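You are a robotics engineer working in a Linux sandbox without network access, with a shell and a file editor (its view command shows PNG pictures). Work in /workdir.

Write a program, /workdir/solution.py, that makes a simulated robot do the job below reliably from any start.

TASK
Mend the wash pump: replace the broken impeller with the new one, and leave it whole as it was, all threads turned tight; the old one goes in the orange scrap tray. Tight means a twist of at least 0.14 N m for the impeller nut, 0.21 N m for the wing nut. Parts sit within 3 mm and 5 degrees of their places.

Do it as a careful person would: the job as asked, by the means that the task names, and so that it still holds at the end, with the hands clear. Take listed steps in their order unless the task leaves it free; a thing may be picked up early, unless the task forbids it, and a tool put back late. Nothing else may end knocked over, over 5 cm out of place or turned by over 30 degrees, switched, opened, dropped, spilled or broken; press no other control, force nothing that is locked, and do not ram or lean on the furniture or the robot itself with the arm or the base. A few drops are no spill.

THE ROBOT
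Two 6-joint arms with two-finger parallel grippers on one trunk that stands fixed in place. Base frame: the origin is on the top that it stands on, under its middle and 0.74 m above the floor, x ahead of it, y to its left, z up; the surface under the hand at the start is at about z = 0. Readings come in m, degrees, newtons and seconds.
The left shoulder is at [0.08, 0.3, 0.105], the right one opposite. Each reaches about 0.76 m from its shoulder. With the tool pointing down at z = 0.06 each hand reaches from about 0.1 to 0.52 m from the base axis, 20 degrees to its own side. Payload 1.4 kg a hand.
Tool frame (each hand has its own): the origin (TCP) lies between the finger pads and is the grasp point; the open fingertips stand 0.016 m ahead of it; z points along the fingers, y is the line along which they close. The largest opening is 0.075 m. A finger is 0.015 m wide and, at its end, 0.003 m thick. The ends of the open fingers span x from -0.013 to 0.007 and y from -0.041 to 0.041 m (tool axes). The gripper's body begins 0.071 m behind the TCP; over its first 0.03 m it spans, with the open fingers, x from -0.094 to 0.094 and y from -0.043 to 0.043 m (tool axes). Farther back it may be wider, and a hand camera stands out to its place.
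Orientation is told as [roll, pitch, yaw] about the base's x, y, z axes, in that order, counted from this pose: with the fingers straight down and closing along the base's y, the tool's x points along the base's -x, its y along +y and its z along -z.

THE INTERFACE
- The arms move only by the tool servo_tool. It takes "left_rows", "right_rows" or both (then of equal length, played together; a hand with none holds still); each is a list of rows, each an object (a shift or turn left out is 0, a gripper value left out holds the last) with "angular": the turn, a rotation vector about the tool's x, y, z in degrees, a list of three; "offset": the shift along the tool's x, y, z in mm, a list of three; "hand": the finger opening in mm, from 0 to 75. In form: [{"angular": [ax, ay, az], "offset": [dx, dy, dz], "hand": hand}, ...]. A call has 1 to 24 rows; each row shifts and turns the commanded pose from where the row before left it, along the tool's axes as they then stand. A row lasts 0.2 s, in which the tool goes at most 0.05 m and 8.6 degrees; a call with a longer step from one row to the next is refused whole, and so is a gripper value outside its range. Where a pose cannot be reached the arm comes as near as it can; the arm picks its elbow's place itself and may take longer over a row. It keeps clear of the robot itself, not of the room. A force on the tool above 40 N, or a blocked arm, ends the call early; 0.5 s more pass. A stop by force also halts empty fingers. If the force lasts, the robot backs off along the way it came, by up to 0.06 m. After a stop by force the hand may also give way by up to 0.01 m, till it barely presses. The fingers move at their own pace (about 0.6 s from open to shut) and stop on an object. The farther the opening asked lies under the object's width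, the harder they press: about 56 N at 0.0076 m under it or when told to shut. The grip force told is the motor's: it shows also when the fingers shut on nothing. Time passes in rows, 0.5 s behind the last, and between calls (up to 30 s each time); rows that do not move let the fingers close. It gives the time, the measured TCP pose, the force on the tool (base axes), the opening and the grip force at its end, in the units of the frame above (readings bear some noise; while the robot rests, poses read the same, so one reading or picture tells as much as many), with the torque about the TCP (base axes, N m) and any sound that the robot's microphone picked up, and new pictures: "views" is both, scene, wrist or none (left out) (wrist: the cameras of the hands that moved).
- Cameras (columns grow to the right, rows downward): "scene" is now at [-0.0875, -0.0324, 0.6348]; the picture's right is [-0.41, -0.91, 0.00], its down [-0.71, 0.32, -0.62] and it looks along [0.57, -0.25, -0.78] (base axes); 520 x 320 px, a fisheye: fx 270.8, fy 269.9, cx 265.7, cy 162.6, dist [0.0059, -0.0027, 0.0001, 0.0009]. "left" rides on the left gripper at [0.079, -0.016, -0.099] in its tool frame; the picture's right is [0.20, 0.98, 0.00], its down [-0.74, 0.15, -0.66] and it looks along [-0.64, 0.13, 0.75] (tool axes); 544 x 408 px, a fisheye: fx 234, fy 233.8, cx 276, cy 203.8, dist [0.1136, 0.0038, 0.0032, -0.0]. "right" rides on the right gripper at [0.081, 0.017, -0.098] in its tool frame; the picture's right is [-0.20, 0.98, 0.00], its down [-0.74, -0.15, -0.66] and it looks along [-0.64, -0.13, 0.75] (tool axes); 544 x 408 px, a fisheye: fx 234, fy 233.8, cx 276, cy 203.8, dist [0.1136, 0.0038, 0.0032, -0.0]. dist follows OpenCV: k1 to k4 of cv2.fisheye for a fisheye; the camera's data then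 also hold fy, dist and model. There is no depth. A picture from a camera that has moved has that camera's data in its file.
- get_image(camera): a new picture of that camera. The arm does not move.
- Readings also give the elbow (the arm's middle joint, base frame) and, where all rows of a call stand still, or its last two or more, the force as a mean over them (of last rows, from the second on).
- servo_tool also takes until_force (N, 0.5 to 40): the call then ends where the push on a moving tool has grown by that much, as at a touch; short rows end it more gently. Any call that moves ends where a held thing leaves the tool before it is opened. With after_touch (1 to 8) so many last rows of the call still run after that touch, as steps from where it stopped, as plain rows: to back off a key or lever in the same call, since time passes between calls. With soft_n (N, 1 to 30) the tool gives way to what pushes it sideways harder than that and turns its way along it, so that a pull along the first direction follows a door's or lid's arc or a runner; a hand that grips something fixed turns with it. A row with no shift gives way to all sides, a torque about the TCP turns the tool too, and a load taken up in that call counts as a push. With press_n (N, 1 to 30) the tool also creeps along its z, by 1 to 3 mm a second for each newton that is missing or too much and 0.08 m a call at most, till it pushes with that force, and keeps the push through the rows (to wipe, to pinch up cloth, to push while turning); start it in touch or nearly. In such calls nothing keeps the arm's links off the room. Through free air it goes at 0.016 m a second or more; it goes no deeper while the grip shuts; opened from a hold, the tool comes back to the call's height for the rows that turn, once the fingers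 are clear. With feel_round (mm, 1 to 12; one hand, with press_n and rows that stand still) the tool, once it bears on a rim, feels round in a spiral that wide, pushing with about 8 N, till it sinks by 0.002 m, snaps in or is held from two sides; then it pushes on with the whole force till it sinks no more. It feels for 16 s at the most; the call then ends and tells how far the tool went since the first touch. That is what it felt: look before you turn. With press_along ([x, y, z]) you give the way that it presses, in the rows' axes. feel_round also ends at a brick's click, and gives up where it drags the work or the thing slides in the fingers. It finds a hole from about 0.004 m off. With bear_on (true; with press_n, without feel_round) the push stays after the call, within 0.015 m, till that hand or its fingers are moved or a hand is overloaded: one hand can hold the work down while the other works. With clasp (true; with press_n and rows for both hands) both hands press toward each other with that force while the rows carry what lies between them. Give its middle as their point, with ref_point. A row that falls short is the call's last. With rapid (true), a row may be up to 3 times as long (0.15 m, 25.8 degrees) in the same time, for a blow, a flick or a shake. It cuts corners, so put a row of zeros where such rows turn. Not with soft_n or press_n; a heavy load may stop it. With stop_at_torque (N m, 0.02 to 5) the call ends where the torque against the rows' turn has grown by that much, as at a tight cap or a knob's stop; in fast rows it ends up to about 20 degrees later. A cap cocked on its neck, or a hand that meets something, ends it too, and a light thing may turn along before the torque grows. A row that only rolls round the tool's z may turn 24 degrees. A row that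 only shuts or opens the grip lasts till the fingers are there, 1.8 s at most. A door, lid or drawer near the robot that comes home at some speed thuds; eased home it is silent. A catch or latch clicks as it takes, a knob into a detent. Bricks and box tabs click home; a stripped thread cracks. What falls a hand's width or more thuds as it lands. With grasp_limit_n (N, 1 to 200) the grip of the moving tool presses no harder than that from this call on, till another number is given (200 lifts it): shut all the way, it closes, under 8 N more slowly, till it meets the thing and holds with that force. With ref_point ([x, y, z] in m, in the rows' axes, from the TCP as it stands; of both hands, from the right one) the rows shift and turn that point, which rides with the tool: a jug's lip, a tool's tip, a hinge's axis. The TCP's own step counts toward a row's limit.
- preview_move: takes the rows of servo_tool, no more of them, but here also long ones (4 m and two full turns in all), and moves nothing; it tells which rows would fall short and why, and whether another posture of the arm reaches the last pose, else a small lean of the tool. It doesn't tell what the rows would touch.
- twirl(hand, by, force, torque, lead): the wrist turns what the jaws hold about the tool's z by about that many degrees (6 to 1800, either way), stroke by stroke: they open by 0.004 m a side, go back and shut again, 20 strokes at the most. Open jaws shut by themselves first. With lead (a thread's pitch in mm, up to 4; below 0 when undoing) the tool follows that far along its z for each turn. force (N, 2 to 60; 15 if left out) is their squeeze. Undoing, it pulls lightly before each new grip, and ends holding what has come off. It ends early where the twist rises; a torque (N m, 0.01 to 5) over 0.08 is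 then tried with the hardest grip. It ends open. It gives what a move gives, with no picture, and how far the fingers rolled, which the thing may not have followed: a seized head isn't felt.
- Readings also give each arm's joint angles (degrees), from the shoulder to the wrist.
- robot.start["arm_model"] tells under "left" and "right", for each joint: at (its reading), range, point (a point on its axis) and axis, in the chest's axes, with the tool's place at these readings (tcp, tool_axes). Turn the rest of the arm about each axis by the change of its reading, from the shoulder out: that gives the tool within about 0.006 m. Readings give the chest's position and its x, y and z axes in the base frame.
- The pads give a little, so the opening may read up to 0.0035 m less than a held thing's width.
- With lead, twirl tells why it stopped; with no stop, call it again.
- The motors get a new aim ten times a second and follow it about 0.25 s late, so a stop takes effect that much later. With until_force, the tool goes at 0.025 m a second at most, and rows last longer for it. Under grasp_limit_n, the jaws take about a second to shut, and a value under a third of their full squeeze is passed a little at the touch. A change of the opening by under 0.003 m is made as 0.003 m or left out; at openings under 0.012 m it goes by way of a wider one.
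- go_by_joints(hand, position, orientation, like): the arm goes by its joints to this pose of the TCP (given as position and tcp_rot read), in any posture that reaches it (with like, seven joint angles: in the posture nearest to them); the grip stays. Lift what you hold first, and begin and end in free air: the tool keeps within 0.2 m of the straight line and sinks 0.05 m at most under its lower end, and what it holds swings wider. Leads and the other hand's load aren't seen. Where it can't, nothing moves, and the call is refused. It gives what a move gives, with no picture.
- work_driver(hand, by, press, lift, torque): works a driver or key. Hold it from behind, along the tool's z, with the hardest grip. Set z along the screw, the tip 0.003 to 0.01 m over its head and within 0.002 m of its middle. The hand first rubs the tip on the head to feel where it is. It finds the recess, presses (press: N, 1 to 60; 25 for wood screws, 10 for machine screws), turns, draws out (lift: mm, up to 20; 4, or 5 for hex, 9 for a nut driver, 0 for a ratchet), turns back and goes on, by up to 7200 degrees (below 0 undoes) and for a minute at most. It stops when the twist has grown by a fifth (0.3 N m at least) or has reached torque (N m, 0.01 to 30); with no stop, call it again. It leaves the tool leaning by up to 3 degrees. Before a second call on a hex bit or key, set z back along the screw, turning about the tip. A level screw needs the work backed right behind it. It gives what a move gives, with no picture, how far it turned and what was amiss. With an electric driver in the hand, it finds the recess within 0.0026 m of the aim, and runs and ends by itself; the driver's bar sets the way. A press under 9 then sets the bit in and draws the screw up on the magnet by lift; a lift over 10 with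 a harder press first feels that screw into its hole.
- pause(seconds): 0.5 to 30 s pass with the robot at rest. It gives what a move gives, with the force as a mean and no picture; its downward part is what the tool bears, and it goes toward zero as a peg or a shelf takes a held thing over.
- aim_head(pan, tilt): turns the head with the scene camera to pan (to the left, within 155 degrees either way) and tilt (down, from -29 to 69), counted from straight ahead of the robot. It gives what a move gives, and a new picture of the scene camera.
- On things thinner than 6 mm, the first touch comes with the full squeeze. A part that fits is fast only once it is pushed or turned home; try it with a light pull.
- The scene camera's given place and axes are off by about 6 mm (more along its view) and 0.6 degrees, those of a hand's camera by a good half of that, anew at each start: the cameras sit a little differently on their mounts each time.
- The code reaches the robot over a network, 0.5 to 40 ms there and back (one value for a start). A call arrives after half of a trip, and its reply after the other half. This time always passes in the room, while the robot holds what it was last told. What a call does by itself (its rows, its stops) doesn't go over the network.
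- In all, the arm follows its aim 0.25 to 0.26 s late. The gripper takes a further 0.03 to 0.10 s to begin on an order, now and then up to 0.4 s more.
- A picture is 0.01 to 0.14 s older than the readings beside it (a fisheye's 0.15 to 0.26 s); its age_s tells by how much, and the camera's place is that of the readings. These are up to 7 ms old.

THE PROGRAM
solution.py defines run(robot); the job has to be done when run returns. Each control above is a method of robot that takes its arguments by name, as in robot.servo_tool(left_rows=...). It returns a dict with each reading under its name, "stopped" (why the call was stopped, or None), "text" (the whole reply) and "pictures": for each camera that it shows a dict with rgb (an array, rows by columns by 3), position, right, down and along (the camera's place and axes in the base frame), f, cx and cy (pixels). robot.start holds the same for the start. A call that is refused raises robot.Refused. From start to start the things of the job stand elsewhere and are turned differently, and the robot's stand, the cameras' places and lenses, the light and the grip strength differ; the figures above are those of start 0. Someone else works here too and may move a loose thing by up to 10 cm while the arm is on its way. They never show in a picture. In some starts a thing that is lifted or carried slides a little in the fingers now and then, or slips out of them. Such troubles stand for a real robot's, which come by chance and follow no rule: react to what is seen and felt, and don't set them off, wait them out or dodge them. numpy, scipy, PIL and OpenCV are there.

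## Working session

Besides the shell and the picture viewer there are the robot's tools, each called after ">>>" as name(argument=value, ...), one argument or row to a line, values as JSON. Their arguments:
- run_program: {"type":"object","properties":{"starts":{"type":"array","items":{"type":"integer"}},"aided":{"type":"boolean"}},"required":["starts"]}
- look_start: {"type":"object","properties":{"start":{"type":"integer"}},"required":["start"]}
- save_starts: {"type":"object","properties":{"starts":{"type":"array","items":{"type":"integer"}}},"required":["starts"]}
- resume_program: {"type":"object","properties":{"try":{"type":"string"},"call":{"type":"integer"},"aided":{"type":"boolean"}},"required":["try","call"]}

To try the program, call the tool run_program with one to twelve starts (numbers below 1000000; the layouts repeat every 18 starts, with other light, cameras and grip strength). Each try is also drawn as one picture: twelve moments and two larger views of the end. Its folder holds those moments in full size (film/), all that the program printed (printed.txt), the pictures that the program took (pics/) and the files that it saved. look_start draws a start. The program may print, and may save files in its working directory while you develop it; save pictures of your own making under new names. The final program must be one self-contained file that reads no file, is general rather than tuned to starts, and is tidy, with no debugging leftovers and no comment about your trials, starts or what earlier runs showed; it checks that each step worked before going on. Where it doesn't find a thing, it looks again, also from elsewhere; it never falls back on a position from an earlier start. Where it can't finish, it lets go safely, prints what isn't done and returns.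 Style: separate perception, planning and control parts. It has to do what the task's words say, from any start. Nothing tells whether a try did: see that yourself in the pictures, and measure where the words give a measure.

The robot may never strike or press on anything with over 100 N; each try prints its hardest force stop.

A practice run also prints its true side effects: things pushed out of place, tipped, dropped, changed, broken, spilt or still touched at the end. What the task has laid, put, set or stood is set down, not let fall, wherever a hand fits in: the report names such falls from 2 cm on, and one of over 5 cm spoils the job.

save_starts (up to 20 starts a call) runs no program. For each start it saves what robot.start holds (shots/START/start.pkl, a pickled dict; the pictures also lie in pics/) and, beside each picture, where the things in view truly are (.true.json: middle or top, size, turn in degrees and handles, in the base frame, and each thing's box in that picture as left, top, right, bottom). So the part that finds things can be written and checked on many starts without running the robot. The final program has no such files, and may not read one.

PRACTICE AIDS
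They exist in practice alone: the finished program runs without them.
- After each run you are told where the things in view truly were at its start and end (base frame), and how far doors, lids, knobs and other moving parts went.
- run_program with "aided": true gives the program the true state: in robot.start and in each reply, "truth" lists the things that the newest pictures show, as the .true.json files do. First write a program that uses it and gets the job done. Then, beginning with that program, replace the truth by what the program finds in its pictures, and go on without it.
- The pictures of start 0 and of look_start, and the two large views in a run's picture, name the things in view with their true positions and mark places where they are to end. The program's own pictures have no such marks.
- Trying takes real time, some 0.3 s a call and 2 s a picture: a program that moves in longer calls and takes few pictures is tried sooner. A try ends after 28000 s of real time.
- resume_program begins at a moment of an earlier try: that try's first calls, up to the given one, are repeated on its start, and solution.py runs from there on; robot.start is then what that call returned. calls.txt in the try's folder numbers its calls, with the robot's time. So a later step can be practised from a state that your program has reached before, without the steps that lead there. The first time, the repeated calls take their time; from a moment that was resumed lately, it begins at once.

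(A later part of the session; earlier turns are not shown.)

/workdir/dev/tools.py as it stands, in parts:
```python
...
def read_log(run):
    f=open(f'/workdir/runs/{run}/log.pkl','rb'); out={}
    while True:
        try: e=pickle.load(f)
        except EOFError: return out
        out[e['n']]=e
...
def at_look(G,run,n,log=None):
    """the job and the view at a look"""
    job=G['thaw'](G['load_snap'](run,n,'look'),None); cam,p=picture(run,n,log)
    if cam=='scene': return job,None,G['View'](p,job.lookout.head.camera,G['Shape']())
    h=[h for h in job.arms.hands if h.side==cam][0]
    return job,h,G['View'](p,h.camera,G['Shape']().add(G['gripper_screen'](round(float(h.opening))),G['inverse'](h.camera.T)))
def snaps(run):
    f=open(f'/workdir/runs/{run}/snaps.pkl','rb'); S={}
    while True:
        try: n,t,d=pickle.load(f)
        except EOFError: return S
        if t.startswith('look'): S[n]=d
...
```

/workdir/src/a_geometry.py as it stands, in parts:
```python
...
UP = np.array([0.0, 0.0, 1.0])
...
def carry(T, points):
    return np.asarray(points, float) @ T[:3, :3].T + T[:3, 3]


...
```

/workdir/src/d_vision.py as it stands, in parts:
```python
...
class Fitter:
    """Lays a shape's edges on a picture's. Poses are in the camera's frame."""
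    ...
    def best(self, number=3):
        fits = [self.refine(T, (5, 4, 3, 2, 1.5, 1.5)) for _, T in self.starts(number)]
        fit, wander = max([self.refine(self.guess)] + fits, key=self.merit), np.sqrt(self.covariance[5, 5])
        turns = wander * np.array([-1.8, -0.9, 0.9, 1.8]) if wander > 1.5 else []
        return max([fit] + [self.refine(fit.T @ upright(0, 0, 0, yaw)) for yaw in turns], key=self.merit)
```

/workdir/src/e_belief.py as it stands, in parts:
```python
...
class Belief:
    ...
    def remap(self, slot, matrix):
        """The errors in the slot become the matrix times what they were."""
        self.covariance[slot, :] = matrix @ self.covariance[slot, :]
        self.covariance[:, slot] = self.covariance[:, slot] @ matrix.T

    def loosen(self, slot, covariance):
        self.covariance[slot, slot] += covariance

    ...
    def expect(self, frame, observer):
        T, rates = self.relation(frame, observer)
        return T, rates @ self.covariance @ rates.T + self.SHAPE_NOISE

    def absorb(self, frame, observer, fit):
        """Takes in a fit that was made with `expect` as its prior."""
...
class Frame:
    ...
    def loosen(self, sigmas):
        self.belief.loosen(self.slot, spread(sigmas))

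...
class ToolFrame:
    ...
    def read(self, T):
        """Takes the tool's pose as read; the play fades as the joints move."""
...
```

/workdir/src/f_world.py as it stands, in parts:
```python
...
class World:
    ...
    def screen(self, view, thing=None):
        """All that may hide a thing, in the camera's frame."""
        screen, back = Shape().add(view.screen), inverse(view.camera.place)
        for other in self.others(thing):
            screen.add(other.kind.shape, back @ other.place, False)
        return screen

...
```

```bash
cd /workdir; cat > /tmp/held.py <<'E'
import os; os.environ['OMP_NUM_THREADS']='1'
import sys,re; sys.path.insert(0,'/workdir/dev'); from tools import *
G=env(); globals().update(G); out={}
for s in (18,19,23,24,33,30):
    run=f'012_start{s}'; L=read_log(run); S=snaps(run); G['load_snap']=lambda r,n,t:S[n]; last=None; seen=set()
    for n,k in re.findall(r'see@(\d+) ([a-z ]+?) (?:ok|NO)',open(f'runs/{run}/trace.txt').read()):
        n=int(n)
        if k in('motor','scrap tray') or n>400: continue
        job,h,v=at_look(G,run,n,L); w=job.world; c=h.load
        if c is None: last=None; continue
        if last is not None and last[0]==k:   # carry the new estimate on
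            c.T=last[1]; w.belief.remap(c.slot,np.zeros((6,6))); w.belief.loosen(c.slot,last[2])
        T,C=w.belief.expect(c,v.camera); a=Fitter(v,c.kind.shape,w.screen(v,c),T,C).best(); b=Fitter(v,c.kind.shape,w.screen(v,c),T,C+c.mishap).best()
        before=c.T.copy(); w.belief.absorb(c,v.camera,a); last=(k,c.T.copy(),w.belief.covariance[c.slot,c.slot].copy())
        B=v.camera.T@b.T
        out.setdefault(k,[]).append(f"{s}:{n} {a.support:.2f}/{b.support:.2f}"+(f" !! {carry(c.T,c.kind.tips*UP).round(1)}->{carry(B,c.kind.tips*UP).round(1)} tilt {np.degrees(c.T[:2,2]).round(0)}->{np.degrees(B[:2,2]).round(0)}" if b.support>a.support+.07 else ''))
for k,l in out.items(): print(k,len(l),' | '.join(x for x in l if '!!' in x or k=='impeller nut'),'\n')
E
python3 /tmp/held.py
```

```text
wing nut 36 18:85 0.57/0.70 !! [ 0.5 -0.  16.5]->[ 1.1 -0.1 16.7] tilt [ 0. -0.]->[-4. -1.] | 18:87 0.49/0.69 !! [ 0.5 -0.1 16.5]->[ 0.9 -0.1 16.8] tilt [ 0. -0.]->[-4. -1.] | 18:198 0.56/0.63 !! [ 0.9  0.  14.3]->[ 1.   0.  15.3] tilt [-1. -0.]->[-4. -0.] | 19:85 0.47/0.56 !! [ 1.6  0.1 14.5]->[ 1.7 -0.1 14.9] tilt [-7.  0.]->[-11.  -0.] | 19:195 0.52/0.63 !! [ 0.3 -0.  14.6]->[ 0.4  0.1 15.2] tilt [-1. -0.]->[-0. -1.] | 23:82 0.67/0.79 !! [ 0.8 -0.  15.5]->[ 1.4  0.1 16.2] tilt [-6. -0.]->[-9. -0.] | 23:133 0.69/0.78 !! [ 0.7 -0.  15.1]->[ 0.9  0.  16. ] tilt [-2. -0.]->[-5. -0.] | 23:189 0.57/0.67 !! [ 0.7 -0.1 18.8]->[ 0.3 -0.  19.4] tilt [-1. -0.]->[ 1. -0.] | 24:138 0.59/0.66 !! [-0.1  0.  14.3]->[-0.1 -0.  14.4] tilt [-0.  0.]->[-3. -0.] | 24:140 0.64/0.78 !! [-0.2  0.  14.3]->[ 0.1  0.1 14.9] tilt [0. 0.]->[-5. -0.] | 33:82 0.68/0.78 !! [ 0.9  0.  16.1]->[ 1.8 -0.  16.1] tilt [-1. -0.]->[-5. -0.] | 33:133 0.68/0.75 !! [ 1.  -0.  15.7]->[ 1.5  0.  16.1] tilt [-1. -0.]->[-5. -0.]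 | 33:135 0.68/0.77 !! [ 1.  -0.  15.8]->[ 1.3  0.  16.6] tilt [-1. -0.]->[-5. -0.] | 30:86 0.62/0.71 !! [ 0.9 -0.  13.8]->[ 1.1 -0.1 13.6] tilt [ 0. -0.]->[-4. -1.] | 30:88 0.53/0.69 !! [ 0.7 -0.  13.6]->[ 1.4 -0.1 13.3] tilt [ 0. -0.]->[-4. -1.] | 30:200 0.66/0.78 !! [ 0.5 -0.1 17.4]->[ 0.7  0.  18.6] tilt [-1. -0.]->[-3. -1.] 

housing 12  

guide ring 12  

impeller nut 55 18:288 0.76/0.80 | 18:291 0.89/0.90 | 18:372 0.85/0.93 !! [-0.5  0.1 15.7]->[-1.4 -0.  16.8] tilt [-3. -0.]->[-3. -0.] | 18:374 0.82/0.86 | 18:376 0.87/0.90 | 18:382 0.69/0.75 | 18:384 0.66/0.74 !! [-0.7  0.  16.2]->[-1.4  0.2 16.6] tilt [-3. -0.]->[ 0. -0.] | 18:390 0.34/0.77 !! [-0.7  0.  16.3]->[-2.3  0.1 18.2] tilt [-3. -0.]->[ 2. -1.] | 18:392 0.38/0.86 !! [-0.7  0.  16.3]->[-2.5 -0.2 18.2] tilt [-3. -0.]->[4. 0.] | 18:400 0.46/0.86 !! [-0.8 -0.  16.4]->[-1.9 -0.  17.3] tilt [-3. -0.]->[5. 0.] | 19:286 0.80/0.83 | 19:290 0.85/0.85 | 19:349 0.78/0.84 | 19:352 0.70/0.76 | 19:354 0.75/0.75 | 19:363 0.62/0.80 !! [-0.4  0.1 15.7]->[-1.  -0.1 17.5] tilt [-1.  0.]->[-2. -1.] | 19:365 0.62/0.75 !! [-0.4  0.1 15.8]->[ 0.6  0.1 15.9] tilt [-1.  0.]->[-3. -0.] | 19:371 0.48/0.78 !! [-0.4  0.1 15.8]->[-0.5  0.1 15.4] tilt [-0. -0.]->[ 5. -0.] | 19:373 0.32/0.68 !! [-0.4  0.1 15.8]->[-0.6  0.2 15.1] tilt [-0.  0.]->[ 6. -0.] | 19:381 0.52/0.61 !! [-0.5  0.1 15.9]->[-1.   0.1 16.4] tilt [-0. -0.]->[-1.  0.] | 19:383 0.25/0.72 !! [-0.5  0.1 16. ]->[ 0.5 -0.2 15.8] tilt [-0. -0.]->[1. 0.] | 19:389 0.40/0.77 !! [-0.6  0.1 16.1]->[-1.9  0.  17.8] tilt [-0. -0.]->[ 7. -0.] | 19:395 0.47/0.78 !! [-0.6  0.1 16.2]->[-1.3  0.2 16.8] tilt [-0. -0.]->[ 7. -0.] | 23:280 0.74/0.79 | 23:282 0.92/0.93 | 23:349 0.92/0.93 | 23:351 0.85/0.87 | 23:353 0.73/0.73 | 23:360 0.81/0.83 | 24:291 0.79/0.83 | 24:294 0.89/0.94 | 24:352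 0.81/0.88 | 24:355 0.79/0.93 !! [-0.7  0.1 16.1]->[-2.1  0.  17.7] tilt [-1.  0.]->[ 2. -0.] | 24:357 0.68/0.87 !! [-0.7  0.1 16.1]->[-0.8  0.2 15.6] tilt [-0.  0.]->[2. 0.] | 24:365 0.72/0.78 | 24:367 0.71/0.85 !! [-0.7  0.1 16.2]->[-0.9  0.3 15.9] tilt [0. 0.]->[ 2. -0.] | 24:375 0.58/0.74 !! [-0.6  0.1 16.3]->[-0.6  0.2 14.5] tilt [0. 0.]->[5. 0.] | 24:377 0.55/0.90 !! [-0.6  0.2 16.3]->[-0.5  0.4 16. ] tilt [0. 0.]->[ 4. -0.] | 24:383 0.57/0.82 !! [-0.6  0.2 16.3]->[-1.1  0.2 17.3] tilt [ 0. -0.]->[ 3. -0.] | 24:385 0.58/0.90 !! [-0.6  0.2 16.4]->[-1.1  0.3 16.9] tilt [ 0. -0.]->[ 4. -0.] | 24:391 0.56/0.82 !! [-0.6  0.2 16.4]->[-1.2  0.2 17.2] tilt [ 0. -0.]->[ 3. -0.] | 24:395 0.52/0.83 !! [-0.6  0.2 16.5]->[ 0.7  0.3 13.6] tilt [ 0. -0.]->[5. 1.] | 24:397 0.60/0.88 !! [-0.6  0.2 16.5]->[-0.6  0.4 16.3] tilt [ 0. -0.]->[ 3. -0.] | 33:280 0.77/0.77 | 33:282 0.86/0.92 | 33:349 0.90/0.89 | 33:351 0.78/0.79 | 33:353 0.85/0.86 | 33:361 0.76/0.80 | 30:296 0.90/0.89 | 30:299 0.88/0.92 | 30:358 0.90/0.91 | 30:361 0.87/0.87 | 30:363 0.72/0.74 | 30:370 0.69/0.84 !! [-1.3 -0.  15.2]->[-3.2 -0.1 17.9] tilt [-1.  0.]->[ 2. -1.] 

old impeller 14 18:331 0.68/0.78 !! [ 0.2 -0.3 16.7]->[ 2.8  0.1 13.9] tilt [-2. -0.]->[-3.  0.] 

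new impeller 24  
```

```bash
cd /workdir; ls; wc -l src/* dev/*.py; cat mk.sh; cat src/h_hand.py
```

```text
__pycache__
dev
kin.py
mk.sh
montage.py
pics
runs
shots
solution.py
src
start0
v
   122 src/a_geometry.py
   137 src/b_shapes.py
   136 src/c_parts.py
   185 src/d_vision.py
   225 src/e_belief.py
   215 src/f_world.py
   195 src/g_planning.py
   192 src/h_hand.py
   106 src/i_lookout.py
   133 src/j_nuts.py
   195 src/k_mechanic.py
    87 src/l_job.py
    59 dev/cal.py
    39 dev/cal2.py
    27 dev/calrep.py
    27 dev/collect.py
    10 dev/crops.py
    75 dev/fake.py
    21 dev/innov.py
    59 dev/sag.py
   193 dev/spy.py
    27 dev/test_find.py
    94 dev/tools.py
  2559 total
#!/bin/bash
# dev build: sources + given dev files
cd /workdir; cat src/*.py "$@" > solution.py; python3 -m py_compile solution.py && wc -l solution.py
# ======================================================================================
# Control: the head, and one arm with its gripper and camera. Poses are true ones, not readings.
# ======================================================================================

class Trouble(Exception):
    """A step did not work out."""


class Head:
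    def __init__(self, robot, belief):
        self.robot, self.neck = robot, Frame(belief)
        self.camera = Frame(belief, self.neck, np.eye(4), (5, 5, 9, 0.6, 0.6, 0.6))

    def look(self, pan):
        picture = self.robot.aim_head(pan=pan, tilt=62 - abs(pan) / 7)['pictures']['scene']
        self.neck.put(None, camera_pose(picture), (1, 1, 1, 0.1, 0.1, 0.1))
        return View(picture, self.camera, Shape())


class Hand:
    MOST_ROWS = 24

    def __init__(self, robot, side, belief):
        start = robot.start
        chest = pose(np.array(start['chest position']) * 1000, squared(np.array(start['chest axes'], float).T))
        self.robot, self.side = robot, side
        self.chain = Chain(start['arm_model'][side], chest)
        self.tool = ToolFrame(belief, self.chain, 1 if side == 'right' else -1)
        self.note(start)
        self.aim = self.reading
        self.mount = inverse(self.reading) @ camera_pose(start['pictures'][side])
        self.camera = Frame(belief, self.tool, self.mount, (3, 3, 4.5, 0.4, 0.4, 0.4))
        self.load = None
        self.still, self.retired = True, False

    def note(self, reply):
        def value(name):
            return np.array(reply[f'{self.side}_{name}'], float)

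        axes = Rotation.from_euler('xyz', value('tcp_rot'), degrees=True).as_matrix() @ TOOL_DOWN
        self.reading = pose(value('position') * 1000, axes)
        self.force = value('mean force' if f'{self.side}_mean force' in reply else 'wrist_force')
        self.torque, self.opening, self.squeeze = value('wrist_torque'), value('opening') * 1000, value('grasp_force')
        self.tool.read(self.reading)

    @property
    def place(self):
        return self.tool.place

    @property
    def aimed(self):
        """The true pose that the arm was last sent to."""
        return self.tool.place_at(self.chain.solve(self.aim, self.tool.angles))

    @property
    def miss(self):
        """The step from where the arm is read to where it was sent, which friction has left."""
        return step_of(inverse(self.reading) @ self.aim)

    @property
    def points(self):
        """Points all over the gripper and its load, in the tool's frame."""
        points = gripper_points(5 * int(np.ceil(self.opening / 5)), self.tool.camera_side)
        return np.vstack([points, carry(self.load.T, part_points(self.load.kind))]) if self.load else points

    def holds(self, kind):
        return self.squeeze > 5 and abs(self.opening - kind.width) < 2.5

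    def play(self, rows, **options):
        """Sends rows; tells whether they all ran."""
        for first in range(0, len(rows), self.MOST_ROWS):
            reply = self.robot.servo_tool(**{f'{self.side}_rows': rows[first:first + self.MOST_ROWS]}, **options)
            self.note(reply)
            stopped = reply['stopped'] or 'out of reach' in reply['text']
            self.still = not stopped and len(rows) > 1 and not rows[-1] and not rows[-2]
            if stopped:
                self.aim = self.reading
            if self.load and ('left the tool' in (reply['stopped'] or '') or not self.holds(self.load.kind)):
                part, self.load = self.load, None
                part.put(None, part.place, np.ones(6))
                part.lost = True
                raise Trouble(f'the {part.kind.name} has slipped out of the fingers')
            if stopped:
                return False
        return True

    def rows_along(self, readings, pace, swing):
        rows = []
        for goal in readings:
            start = self.aim
            distance, angle = gap(start, goal)
            count = max(1, int(np.ceil(distance / pace - 1e-6)), int(np.ceil(angle / swing - 1e-6)))
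            for number in range(count):
                following = between(start, goal, (number + 1) / count)
                step = step_of(inverse(self.aim) @ following)
                rows.append({'offset': step[:3].tolist(), 'angular': step[3:].tolist()})
                self.aim = following
        return rows

    def rows_through(self, poses, pace=30.0, swing=8.0):
        """Rows that lead through true poses, leaning a little where the wrist is at its limit."""
        poses = [within_reach(self.tool, T, 0.3, 6) for T in poses]
        if any(T is None for T in poses):
            raise Trouble(f'the {self.side} arm cannot reach there')
        return self.rows_along([self.chain.forward(self.tool.angles_for(T))[0] for T in poses], pace, swing)

    def move(self, T, pace=30.0, trim=False, **options):
        """Goes straight to a pose; with trim it also makes up for its sideways miss so far."""
        start, miss, up = self.aimed, np.clip(self.miss, -4, 4), self.reading[2, :3]
        distance, angle = gap(start, T)
        count = int(np.ceil(max(distance / 30, angle / 7, 0.01)))
        rows = self.rows_through([between(start, T, (n + 1) / count) for n in range(count)], pace, 7.5)
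        if trim:
            rows[0]['offset'] = (rows[0]['offset'] + 0.8 * (miss[:3] - up * (up @ miss[:3]))).tolist()
            rows[0]['angular'] = (rows[0]['angular'] + 0.8 * np.clip(miss[3:], -0.7, 0.7)).tolist()
        return self.play(rows + [{}, {}], **options)

    def swing(self, waypoints, opening=None):
        """Goes through joint angles, each leg straight in the joints."""
        readings, start = [], self.chain.solve(self.aim, self.tool.angles)
        for goal in waypoints:
            distance, angle = gap(self.chain.forward(start)[0], self.chain.forward(goal)[0])
            count = int(np.ceil(max(distance / 27, angle / 7.3, np.abs(goal - start).max() / 9, 0.01)))
            readings += [self.chain.forward(start + (goal - start) * (n + 1) / count)[0] for n in range(count)]
            start = goal
        rows = self.rows_along(readings, 40.0, 8.5)
        if opening is not None:
            rows[len(rows) // 2]['hand'] = float(opening)
        return self.play(rows + [{}, {}])

    def settle(self, tolerance=0.6, tries=2):
        """Makes up for what friction leaves between the aim and the reading."""
        for _ in range(tries):
            miss = np.clip(self.miss, -4, 4)
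            if np.linalg.norm(miss[:3]) < tolerance and np.linalg.norm(miss[3:]) < tolerance:
                break
            self.play([{'offset': miss[:3].tolist(), 'angular': miss[3:].tolist()}, {}, {}])

    def grip(self, opening):
        self.play([{'hand': float(opening)}, {}, {}])

    def look(self):
        if not self.still:
            self.play([{}, {}])
        picture = self.robot.get_image(camera=self.side)['pictures'][self.side]
        self.reading = camera_pose(picture) @ inverse(self.mount)
        self.tool.read(self.reading)
        return View(picture, self.camera, Shape().add(gripper_screen(round(float(self.opening))), inverse(self.camera.T)))


class Arms:
    """Both arms. One works at a time, while the other waits to the side."""

    WAITING_HEIGHT = 185.0

    def __init__(self, robot, world):
        self.hands = [Hand(robot, side, world.belief) for side in ('left', 'right')]
        self.planner = Planner(world, [hand.tool for hand in self.hands])

    def hand_of(self, tool):
        return next(hand for hand in self.hands if hand.tool is tool)

    def travel(self, hand, T, opening=None):
        """Brings a hand to a pose, leaning as it must, by a clear way."""
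        for other in self.hands:
            if other is not hand:
                self.retire(other)
        hand.retired = False
        self.go(hand, T, opening)

    def go(self, hand, T, opening=None):
        goal, points = within_reach(hand.tool, T), hand.points
        if opening is not None:
            points = np.vstack([points, gripper_points(int(opening), hand.tool.camera_side)])
        waypoints = None if goal is None else self.planner.route(hand.tool, hand.aimed, goal, points)
        if waypoints is None:
            raise Trouble(f'there is no clear way for the {hand.side} arm')
        if not hand.swing(waypoints, opening):
            raise Trouble(f'the {hand.side} arm was stopped on its way')

    def retire(self, hand):
        if not hand.retired:
            outward = -55 * hand.tool.camera_side
            self.go(hand, down(hand.chain.points[0] * (1, 1, 0) + 260 * direction(outward) + self.WAITING_HEIGHT * UP, outward))
            hand.retired = True

    def rise(self, hand, height):
        """Straight up, for as long as nothing holds the hand back; tells whether it got there."""
        goal = within_reach(hand.tool, raised(hand.aimed, height), 1.0)
        return goal is not None and hand.move(goal, 20 if hand.load is None else 8)
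```

```bash
cd /workdir; cat src/j_nuts.py src/k_mechanic.py
```

```text
# ======================================================================================
# Control: turning a nut on the pump
# ======================================================================================

class Spanner:
    """Works a nut half a turn at a time. A twist is the tool's yaw from straight away from its arm."""

    LIGHT = 3.0           # how far under the nut's width the fingers are sent for spinning it
    LAG = 20.0            # how far a wing nut turns in the fingers before its wings bear on them
    SNUG = 0.09           # the torque that tells that the nut has come down on its seat

    def __init__(self, world, hand, nut, pitch):
        self.world, self.hand, self.nut, self.pitch = world, hand, nut, pitch
        self.ahead = hand.chain.bearing(nut.position)

    @property
    def twist(self):
        return wrap(tool_yaw(self.hand.aimed) - self.ahead)

    @property
    def first_twist(self):
        """Where the fingers take hold to undo the nut: for a wing nut, on the faces of its wings."""
        if self.nut.kind.period:
            return wrap(yaw_of(self.nut.place) - self.ahead + 18, 180) - 18
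        return -90.0

    def pose_at(self, twist, lift=0.0):
        place = self.nut.place
        return raised(place @ hold_of(self.nut.kind, self.ahead + twist - yaw_of(place), self.pitch), lift)

    def rows_to(self, twist, step, lift=0.0, lead=0.0):
        start = self.twist
        shares = np.linspace(0, 1, int(np.ceil(abs(twist - start) / step - 0.05)) + 1)[1:]
        poses = [self.pose_at(start + share * (twist - start), lift + share * lead) for share in shares]
        return self.hand.rows_through(poses, 40.0, 25.5)

    def turn_to(self, twist, step, hard=False, press=0.0, **options):
        """Shuts on the nut and turns it, following its thread; tells whether it went all the way."""
        hand, nut, start = self.hand, self.nut, self.twist
        height = np.clip(nut.unwound, 0, THREAD)
        lead = np.clip(nut.unwound + (twist - start) / 360, 0, THREAD) - height
        shut = [] if hand.squeeze > (35 if hard else 5) else [{'hand': 0.0 if hard else nut.kind.width - self.LIGHT}]
        done = hand.play(shut + self.rows_to(twist, step, -press, lead) + [{}], rapid=True, **options)
        nut.unwound += (self.twist - start) / 360
        nut.displace(upright(0, 0, np.clip(nut.unwound, 0, THREAD) - height, self.twist - start))
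        return done

    def go_back(self, twist, look=False):
        """Opens and turns the hand alone, for a new stroke."""
        hand = self.hand
        if not hand.play([{'hand': float(self.nut.kind.gape)}] + self.rows_to(twist, 22.5) + [{}] * (1 + look), rapid=True):
            raise Trouble(f'the fingers have caught on the {self.nut.kind.name}')
        self.world.pump.loosen((0.15, 0.15, 0, 0, 0, 0.1))
        if look:
            self.world.see(hand.look(), self.world.pump)
            hand.move(self.pose_at(twist), trim=True)

    def take_hold(self):
        """Shuts on the nut; where its wings are in the way, tries again a little further round."""
        hand, nut = self.hand, self.nut
        for _ in range(6):
            hand.grip(nut.kind.width - self.LIGHT)
            if hand.holds(nut.kind):
                if nut.kind.period:
                    nut.displace(upright(0, 0, 0, wrap(tool_yaw(hand.aimed) - yaw_of(nut.place), 180)))
                return
            if hand.opening < nut.kind.width:
                break
            self.go_back(wrap(self.twist - 30 + 18, 180) - 18)
        hand.grip(nut.kind.gape)
        nut.lost = True
        raise Trouble(f'the fingers do not get hold of the {nut.kind.name}')

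    def undo(self):
        """Turns the nut off its thread and lifts it off the pin."""
        hand, nut = self.hand, self.nut
        self.take_hold()
        for stroke in range(24):
            seized = nut.unwound < 0.2
            self.turn_to(90, 8 if seized and stroke == 0 else 22.5, hard=seized)
            if not hand.holds(nut.kind):
                self.go_back(self.twist - 30)
                self.take_hold()
                continue
            if nut.unwound > THREAD + 0.25:
                hand.grip(nut.kind.width - 4.5)
                if hand.move(self.pose_at(90, nut.kind.entry - THREAD + 4), 1.5, until_force=9):
                    nut.displace(upright(0, 0, nut.kind.entry - THREAD + 4, -self.LAG if nut.kind.period else 0))
                    return
                hand.move(self.pose_at(90))
            self.go_back(-90, look=stroke % 4 == 0)
        raise Trouble(f'the {nut.kind.name} does not come off')

    def felt_torque(self):
        """The torque against doing the nut up."""
        readings = []
        for _ in range(2):
            self.hand.play([{}])
            readings.append(self.hand.torque[2])
        return np.mean(readings)

    def do_up(self):
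        """Turns the nut, which the hand holds on the start of its thread, down to its seat and tight."""
        nut = self.nut
        for stroke in range(30):
            starting, ending = nut.unwound > THREAD - 1.4, nut.unwound < 1.2
            if self.turn_to(-90, 11.25 if starting or ending else 22.5, press=1.0 * starting, stop_at_torque=self.SNUG):
                if nut.unwound < -3:
                    break
                self.go_back(90, look=stroke % 4 == 1)
            elif self.felt_torque() > self.SNUG:
                if nut.unwound > 2:
                    raise Trouble(f'the {nut.kind.name} has gone on askew')
                nut.unwound = 0.0
                return self.tighten()
            elif self.twist < -80:
                self.go_back(self.twist + 180)
        nut.unwound = THREAD
        raise Trouble(f'the {nut.kind.name} has not found its thread')

    def tighten(self):
        target, torque = self.nut.kind.tight, 0.0
        for _ in range(60):
            if self.twist < -100:
                self.go_back(self.twist + 180)
            self.turn_to(self.twist - (3 if torque > target / 2 else 6), 6, hard=True)
            torque = self.felt_torque()
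            if torque >= target:
                self.nut.unwound = 0.0
                return
        raise Trouble(f'the {self.nut.kind.name} does not get tight')


# ======================================================================================
# Control: taking parts, setting them down and fitting them
# ======================================================================================

def pitch_of(hold):
    """How far a hold is pitched about the line of closing."""
    return np.degrees(np.arcsin(hold[2, 0])) * -1


class Mechanic:
    def __init__(self, world, arms, lookout):
        self.world, self.arms, self.lookout, self.planner = world, arms, lookout, arms.planner

    def reach_for(self, part, destination):
        """Brings a hand over a part and makes sure of the part's place; gives the hand and its hold."""
        world = self.world
        seated = part.parent is world.pump
        for _ in range(4):
            plan = self.planner.grasp(part, destination) or self.planner.grasp(part, self.planner.on_board)
            if plan is None:
                raise Trouble(f'neither hand can take the {part.kind.name} and bring it on')
            hand, hold, planned = self.arms.hand_of(plan[0]), plan[1], part.place
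            if seated and part.kind.tight:
                spanner = Spanner(world, hand, part, pitch_of(hold))
                hold = inverse(planned) @ spanner.pose_at(spanner.first_twist)
            self.arms.travel(hand, raised(planned @ hold, part.kind.height - part.kind.tips + 20), part.kind.gape)
            self.lookout.spot(hand, world.pump if seated else part)
            self.square_up(part, planned)
            distance, angle = gap(planned, part.place)
            if distance < 8 and angle < 8:
                return hand, hold
        raise Trouble(f'the {part.kind.name} does not stay in its place')

    @staticmethod
    def square_up(part, planned):
        """Of the turns in which a part looks the same, keeps the one nearest to the planned one."""
        turned_by = yaw_of(inverse(planned) @ part.place)
        part.displace(upright(0, 0, 0, (wrap(turned_by, part.kind.period) if part.kind.period else 0) - turned_by))

    def close_in(self, hand, part, hold):
        """Lowers the open fingers round a part."""
        mark = self.world.pump if part.parent is self.world.pump else part
        if not hand.move(raised(part.place @ hold, 3), 8, until_force=15):
            raise Trouble(f'the fingers have met something beside the {part.kind.name}')
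        self.world.see(hand.look(), mark)
        hand.move(part.place @ hold, 3, trim=True)
        hand.settle()

    def pick(self, part, destination):
        """Takes a part off the pump or the table; gives the hand that holds it."""
        world, kind = self.world, part.kind
        hand, hold = self.reach_for(part, destination)
        self.close_in(hand, part, hold)
        seated = part.parent is world.pump
        if seated and kind.tight:
            part.landmark = False
            Spanner(world, hand, part, pitch_of(hold)).undo()
            lift = 0
        else:
            hand.grip(kind.width - 4.5)
            lift = kind.entry + 4 if seated else 10
        if not hand.holds(kind):
            part.lost = True
            raise Trouble(f'the fingers have missed the {kind.name}')
        start = hand.aimed
        part.take(hand.tool)
        hand.load = part
        if seated:
            world.pump.loosen((0.3, 0.3, 0, 0, 0, 0.2))
        for _ in range(4):
            if not lift or hand.move(raised(start, lift), 4, until_force=15):
                break
        else:
            raise Trouble(f'the {kind.name} is stuck')
        self.arms.rise(hand, 15)
        world.see(hand.look(), part)
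        return hand

    def let_go(self, hand, opening):
        hand.load = None
        hand.grip(opening)

    def lower_until_borne(self, hand, at):
        """Lowers a part in steps until something bears it; gives the height at which that happened."""
        hand.move(at(5), 10)
        free = hand.force[2]
        for height in (1, -2, -4.5, -7, -9.5, -12):
            if not hand.move(at(height), 2, until_force=8) or hand.force[2] - free > 4 and height < 0:
                break
        return (inverse(at(0)) @ hand.place)[:3, 3] @ at(0)[2, :3]

    def set_down(self, hand, part, place, opening):
        def at(height):
            return raised(place @ inverse(part.T), height)

        if self.lower_until_borne(hand, at) > 5:
            raise Trouble(f'something is in the way of the {part.kind.name}')
        self.let_go(hand, opening)
        part.stand()
        self.arms.rise(hand, part.kind.height - part.kind.tips + 22)
        self.lookout.spot(hand, part)

    def park(self, hand, part, place):
        world = self.world
        self.arms.travel(hand, raised(place @ inverse(part.T), 35))
        view = hand.look()
        world.see(view, part)
        world.map_board(view, np.hypot(*(world.cells - place[:3, 3])[:, :2].T) < part.kind.radius + 25)
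        if not self.planner.has_room(part, place, self.planner.obstacles(part), 5):
            raise Trouble(f'the place for the {part.kind.name} is not free')
        self.set_down(hand, part, place, part.kind.gape)

    def scrap(self, hand, part, place):
        world = self.world
        for _ in range(4):
            self.arms.travel(hand, raised(place @ inverse(part.T), 50))
            world.see(self.lookout.spot(hand, world.tray), part)
            planned, place = place, self.planner.in_tray(hand.tool, part, inverse(part.T))
            if place is None:
                raise Trouble('the tray is out of reach')
            if flat_distance(planned[:3, 3], place[:3, 3]) < 8:
                self.set_down(hand, part, shifted(planned, place[:3, 3] - planned[:3, 3]), part.kind.width + 12)
                if flat_distance(part.position, world.tray.position) > 45:
                    raise Trouble(f'the {part.kind.name} is not in the tray')
                return
        raise Trouble('the tray does not stay in its place')

    def slide_on(self, hand, part, place):
        """Lowers a part over its guides as far as it should go."""
        world, kind = self.world, part.kind
        on_pump, rest = inverse(world.pump.place) @ place, THREAD if kind.tight else 0.0

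        def at(height):
            return world.pump.place @ raised(on_pump, height) @ inverse(part.T)

        def take_aim():
            view = hand.look()
            return all([world.see(view, world.pump), world.see(view, part)])

        self.arms.travel(hand, at(max(kind.entry, STUD_TOP - on_pump[2, 3]) + 12))
        view = self.lookout.spot(hand, world.pump)
        world.see(view, part)
        self.arms.go(hand, at(kind.entry + 8))
        for attempt in range(4):
            take_aim()
            for height in (5, 3.5, 2.2, 1.5, 1.0):
                hand.move(at(kind.entry + height), 2, trim=True)
                if height < 3 and np.hypot(*world.off_seat(part)[:2, 3]) < 0.45:
                    break
            if hand.move(at(kind.entry - 3), 1.5, trim=True, until_force=9):
                hand.move(at(rest - 1.5), 1.5 if kind.tight else 3, until_force=12)
            hand.tool.strain()
            world.pump.loosen((0.3, 0.3, 0, 0, 0, 0.2))
            take_aim()
            hand.tool.strain()
            if world.off_seat(part)[2, 3] < rest + 2:
                return
            hand.move(at(kind.entry + 7), 4)
        raise Trouble(f'the {kind.name} does not go on')

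    def fit(self, hand, part, place):
        world, kind = self.world, part.kind
        self.slide_on(hand, part, place)
        pitch, off = pitch_of(inverse(part.T)), world.off_seat(part)
        hand.load = None
        if kind.tight:
            part.put(world.pump, part.seat @ upright(0, 0, THREAD, yaw_of(off)), (0.1, 0.1, 0.1, 0.1, 0.1, 3))
            part.unwound = THREAD
            Spanner(world, hand, part, pitch).do_up()
        else:
            part.put(world.pump, part.seat @ upright(*off[:2, 3], 0, yaw_of(off)), (0.7, 0.7, 0.7, 0.7, 0.7, 0.7))
        hand.grip(kind.gape)
        self.arms.rise(hand, kind.height - kind.tips + 20)
        view = self.lookout.spot(hand, world.pump)
        if not kind.tight:
            if not world.see(view, part):
                part.lost = True
                raise Trouble(f'the {kind.name} has not stayed on the pump')
            off = world.off_seat(part)
            if np.linalg.norm(off[:3, 3]) > 2.5 or tilt_of(off) > 3.5:
                raise Trouble(f'the {kind.name} does not sit right')
            part.landmark = kind is HOUSING

    def back_off(self):
        """After a trouble: lets go of what is not carried, and gets clear of the work."""
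        for hand in self.arms.hands:
            if not hand.retired:
                try:
                    if hand.load is None and hand.opening < 70:
                        hand.grip(min(75, max(hand.opening + 16, 42)))
                    self.arms.rise(hand, min(50, max(0, self.arms.WAITING_HEIGHT - hand.place[2, 3])))
                except Trouble as trouble:
                    print(f'Also, {trouble}.')
```

```bash
cd /workdir; cat src/l_job.py; cat dev/spy.py
```

```text
# ======================================================================================
# The job
# ======================================================================================

class Job:
    ATTEMPTS = 6

    def __init__(self, robot):
        self.robot, self.world = robot, World()
        self.arms = Arms(robot, self.world)
        self.lookout = Lookout(robot, self.world, self.arms)
        self.mechanic = Mechanic(self.world, self.arms, self.lookout)
        self.done = 0

    def steps(self):
        world = self.world
        steps = [('find the pump', self.lookout.survey), ('learn how the hands are off', self.lookout.calibrate)]
        steps += [(f'take off the {part.kind.name}', partial(self.take_off, part))
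                  for part in world.nuts + [world.housing, world.ring, world.cap]]
        steps += [('put the old impeller in the tray', self.scrap)]
        steps += [(f'fit the {part.kind.name}', partial(self.fit, part))
                  for part in [world.new, world.cap, world.ring, world.housing] + world.nuts[::-1]]
        return steps + [('take the hands away', self.withdraw)]

    def bring(self, part, destination, deliver):
        """Takes a part from wherever it is and delivers it; a hold that will not do is changed on the board."""
        planner = self.arms.planner
        for thing in (self.world.pump, part):
            if thing.lost:
                self.lookout.find(thing)
        for _ in range(3):
            hand = self.arms.hand_of(part.parent) if part.held else self.mechanic.pick(part, destination)
            place = destination(hand.tool, part, inverse(part.T))
            if place is not None:
                return deliver(hand, part, place)
            place = planner.on_board(hand.tool, part, inverse(part.T))
            if place is None:
                break
            self.mechanic.park(hand, part, place)
        raise Trouble(f'the {part.kind.name} cannot be brought to its place')

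    def take_off(self, part):
        self.bring(part, self.arms.planner.on_board, self.mechanic.park)

    def scrap(self):
        if self.world.tray.lost:
            self.lookout.find(self.world.tray)
        self.bring(self.world.old, self.arms.planner.in_tray, self.mechanic.scrap)

    def fit(self, part):
        self.bring(part, self.arms.planner.on_pump, self.mechanic.fit)

    def withdraw(self):
        for hand in self.arms.hands:
            self.arms.retire(hand)

    def attempt(self, name, action):
        """Tries a step until it works; tells whether it did."""
        for _ in range(self.ATTEMPTS):
            try:
                action()
                return True
            except (Trouble, self.robot.Refused) as trouble:
                print(f'Trying to {name}: {trouble}.')
                self.mechanic.back_off()
        return False

    def give_up(self):
        """Sets down what a hand still holds and takes the hands away."""
        for hand in self.arms.hands:
            if hand.load:
                self.attempt(f'set down the {hand.load.kind.name}', partial(self.take_off, hand.load))
        self.attempt('take the hands away', self.withdraw)

    def run(self):
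        steps = self.steps()
        while self.done < len(steps) and self.attempt(*steps[self.done]):
            self.done += 1
        if self.done == len(steps):
            print('The pump is mended.')
        else:
            self.give_up()
            print('Not done: ' + '; '.join(name for name, _ in steps[self.done:]) + '.')


def run(robot):
    Job(robot).run()


# ---------------------------------------------------------------- dev wrapper
import io, os, pickle, time, traceback
cv2.setNumThreads(1)
np.set_printoptions(precision=2, suppress=True, linewidth=220)
RESUME = None      # (try, call)
STOP_AFTER = 99    # step
TRACE = None
SPY = None
JOB = None
NAMES = {'motor': 'wash pump motor', 'scrap tray': 'orange scrap tray', 'housing': 'pump housing',
         'old impeller': 'broken impeller'}


def say(*a):
    if TRACE:
        TRACE.write(' '.join(str(x) for x in a) + '\n'); TRACE.flush()


def _shared():
    return {k: v for k, v in globals().items() if isinstance(v, (type, Kind)) and getattr(v, '__module__', '') == Kind.__module__}


def freeze(job):
    by_id = {id(v): k for k, v in _shared().items()}
    by_id[id(job.robot)] = '#robot'; by_id[id(job.world.cells)] = '#cells'
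    class P(pickle.Pickler):
        def persistent_id(s, o): return by_id.get(id(o))
    f = io.BytesIO(); P(f, 4).dump(job)
    return f.getvalue()


def thaw(data, robot):
    class U(pickle.Unpickler):
        def persistent_load(s, k):
            return robot if k == '#robot' else World().cells if k == '#cells' else globals()[k]
    return U(io.BytesIO(data)).load()


class Spy:
    def __init__(s, robot, n=0):
        s.robot, s.start, s.Refused, s.n, s.truth, s.t = robot, robot.start, robot.Refused, n, [], 0
        s.log = open('log.pkl', 'wb'); s.snaps = open('snaps.pkl', 'wb')
        s.note('start', {}, s.start)

    def note(s, name, kw, r):
        if r.get('truth'): s.truth = r['truth']
        s.t = r.get('t', s.t)
        slim = {k: v for k, v in r.items() if k not in ('pictures', 'text')}
        slim['pictures'] = {c: {k: v for k, v in p.items() if k != 'rgb'} for c, p in r.get('pictures', {}).items()}
        pickle.dump(dict(n=s.n, name=name, kw=kw, r=slim), s.log); s.log.flush()
        for l in r.get('text', '').split('\n'):
            if l and not l.startswith(('t:', 'left_', 'right_', 'chest', 'head pan', 'left joints', 'right joints', 'taken', 'stops so far')):
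                say('   !', s.n, l[:160])

    def __getattr__(s, name):
        def g(**kw):
            try:
                r = getattr(s.robot, name)(**kw)
            except s.Refused as e:
                say('   ! refused', name, e); raise
            s.n += 1; s.note(name, kw, r)
            return r
        return g

    def snap(s, tag):
        pickle.dump((s.n, tag, freeze(JOB)), s.snaps); s.snaps.flush()

    def true(s, thing):
        name = NAMES.get(thing.kind.name, thing.kind.name)
        ts = [t for t in s.truth if t['name'] == name]
        if not ts: return ''
        t = min(ts, key=lambda t: flat_distance(np.array(t['centre']) * 1000, thing.position))
        p = np.r_[np.array(t['centre'][:2]), t['foot_top_z'][0]] * 1000
        motor = [m for m in s.truth if m['name'] == 'wash pump motor']
        text = f"| true {p} yaw {t['yaw']} tilt {t.get('tilt')}"
        if motor and thing.seat is not None and flat_distance(thing.position, JOB.world.pump.position) < 90:
            m = motor[0]; M = upright(*np.array(m['centre'][:2]) * 1000, m['foot_top_z'][0] * 1000, m['yaw'] + 90)
            text += f" offseat {carry(inverse(M @ thing.seat), p)}"
        return text


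def wrap_method(cls, name):
    def deco(fn):
        old = getattr(cls, name)
        setattr(cls, name, lambda self, *a, **k: fn(old, self, *a, **k))
    return deco


@wrap_method(Hand, 'play')
def _play(old, h, rows, **options):
    try:
        return old(h, rows, **options)
    finally:
        T, R, e = h.place, h.reading[:3, :3], h.miss
        cmd = [round(r['hand'], 1) for r in rows if 'hand' in r]
        say(f"#{SPY.n} [{SPY.t:.0f}] {h.side[0]} {len(rows)}r {cmd or ''}{options or ''} p{T[:3, 3].round(1)} yaw {tool_yaw(T):.1f} lean {tilt_of(T @ pose((0, 0, 0), TOOL_DOWN)):.1f}"
            f" lag{(R @ e[:3]).round(1)}{(R @ e[3:]).round(1)} F{h.force.round(1)} T{h.torque} o {h.opening:.1f} g {h.squeeze:.0f} q4 {h.tool.angles[3]:.0f}")


@wrap_method(Hand, 'look')
def _look(old, h):
    v = old(h); SPY.snap('look ' + h.side); return v


@wrap_method(Head, 'look')
def _hlook(old, h, pan):
    v = old(h, pan); SPY.snap('look scene'); return v


FITS = []


@wrap_method(Fitter, 'best')
def _best(old, f, *a):
    fit = old(f, *a); FITS.append((f, fit)); del FITS[:-4]; return fit


@wrap_method(World, 'see')
def _see(old, w, view, thing):
    del FITS[:]
    t0 = time.process_time(); ok = old(w, view, thing)
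    text = ' / '.join(f"{fit.support:.2f} n{fit.count} d{step_of(inverse(f.guess) @ fit.T).round(1)}" for f, fit in FITS)
    if FITS: text += f" col {w.colour_share(view, thing.kind, FITS[0][1].T, FITS[0][0].screen):.2f} sd{np.sqrt(np.diag(FITS[0][0].covariance)).round(1)}"
    say(f"   see@{SPY.n} {thing.kind.name} {'ok' if ok else 'NO'} {text} {time.process_time() - t0:.1f}s")
    off = f" offseat {w.off_seat(thing)[:3, 3]}" if thing.seat is not None and flat_distance(thing.position, w.pump.position) < 90 else ''
    held = f" inhand {carry(thing.T, thing.kind.tips * UP).round(1)}" if thing.held else ''
    say(f"        at {thing.position.round(1)} yaw {yaw_of(thing.place):.1f} tilt {tilt_of(thing.place):.1f}{off}{held}", SPY.true(thing))
    return ok


@wrap_method(World, 'see_fingers')
def _fingers(old, w, view, tool, opening):
    ok = old(w, view, tool, opening); f, fit = FITS[-1]
    say(f"   fingers@{SPY.n} {'ok' if ok else 'NO'} {fit.support:.2f} n{fit.count} d{step_of(inverse(f.guess) @ fit.T).round(1)}")
    return ok


@wrap_method(World, 'search')
def _search(old, w, view, thing, *a):
    t0 = time.process_time(); ok = old(w, view, thing, *a)
    say(f"   search@{SPY.n} {thing.kind.name} {'ok' if ok else 'NO'} {a} at {thing.position.round(1)} yaw {yaw_of(thing.place):.1f} tilt {tilt_of(thing.place):.1f} {time.process_time() - t0:.1f}s", SPY.true(thing) if ok else '')
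    return ok


@wrap_method(Planner, 'grasp')
def _grasp(old, p, part, destination):
    t0 = time.process_time(); plan = old(p, part, destination)
    say(f"   plan {part.kind.name} -> {destination.__name__}:", plan and f"{'right' if plan[0].camera_side > 0 else 'left'} yaw {tool_yaw(part.place @ plan[1]):.0f} pitch {pitch_of(plan[1]):.0f}", f"{time.process_time() - t0:.1f}s")
    return plan


@wrap_method(Spanner, 'turn_to')
def _turn(old, s, *a, **k):
    done = old(s, *a, **k)
    say(f"        twist {s.twist:.1f} unwound {s.nut.unwound:.3f}", '' if done else 'STOPPED', SPY.true(s.nut))
    return done


@wrap_method(Mechanic, 'back_off')
def _back(old, m):
    say('!!!!!! TROUBLE', traceback.format_exc().strip().split('\n')[-1]); return old(m)


@wrap_method(Job, 'attempt')
def _attempt(old, job, name, action):
    if job.done > STOP_AFTER: raise SystemExit
    say(f'====== step {job.done} {name} at call {SPY.n} t {SPY.t:.0f} cpu {time.process_time():.0f}'); SPY.snap('step')
    return old(job, name, action)


def load_snap(run, call, tag=None):
    f, found = open(f'/workdir/runs/{run}/snaps.pkl', 'rb'), None
    while True:
        try: n, t, data = pickle.load(f)
        except EOFError: return found
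        if n == call and (tag is None or t.startswith(tag)): found = data
        if n > call: return found


def run(robot):
    global TRACE, SPY, JOB
    TRACE = open('trace.txt', 'w'); SPY = Spy(robot, RESUME[1] if RESUME else 0)
    JOB = thaw(load_snap(*RESUME, 'step'), SPY) if RESUME else Job(SPY)
    try:
        JOB.run()
    except SystemExit:
        print('stopped on purpose')
    except Exception:
        say(traceback.format_exc()); print(traceback.format_exc())
    say(f'====== end t {SPY.t:.0f} calls {SPY.n} cpu {time.process_time():.0f}')
    print(f't {SPY.t:.0f} calls {SPY.n} cpu {time.process_time():.0f}')
```

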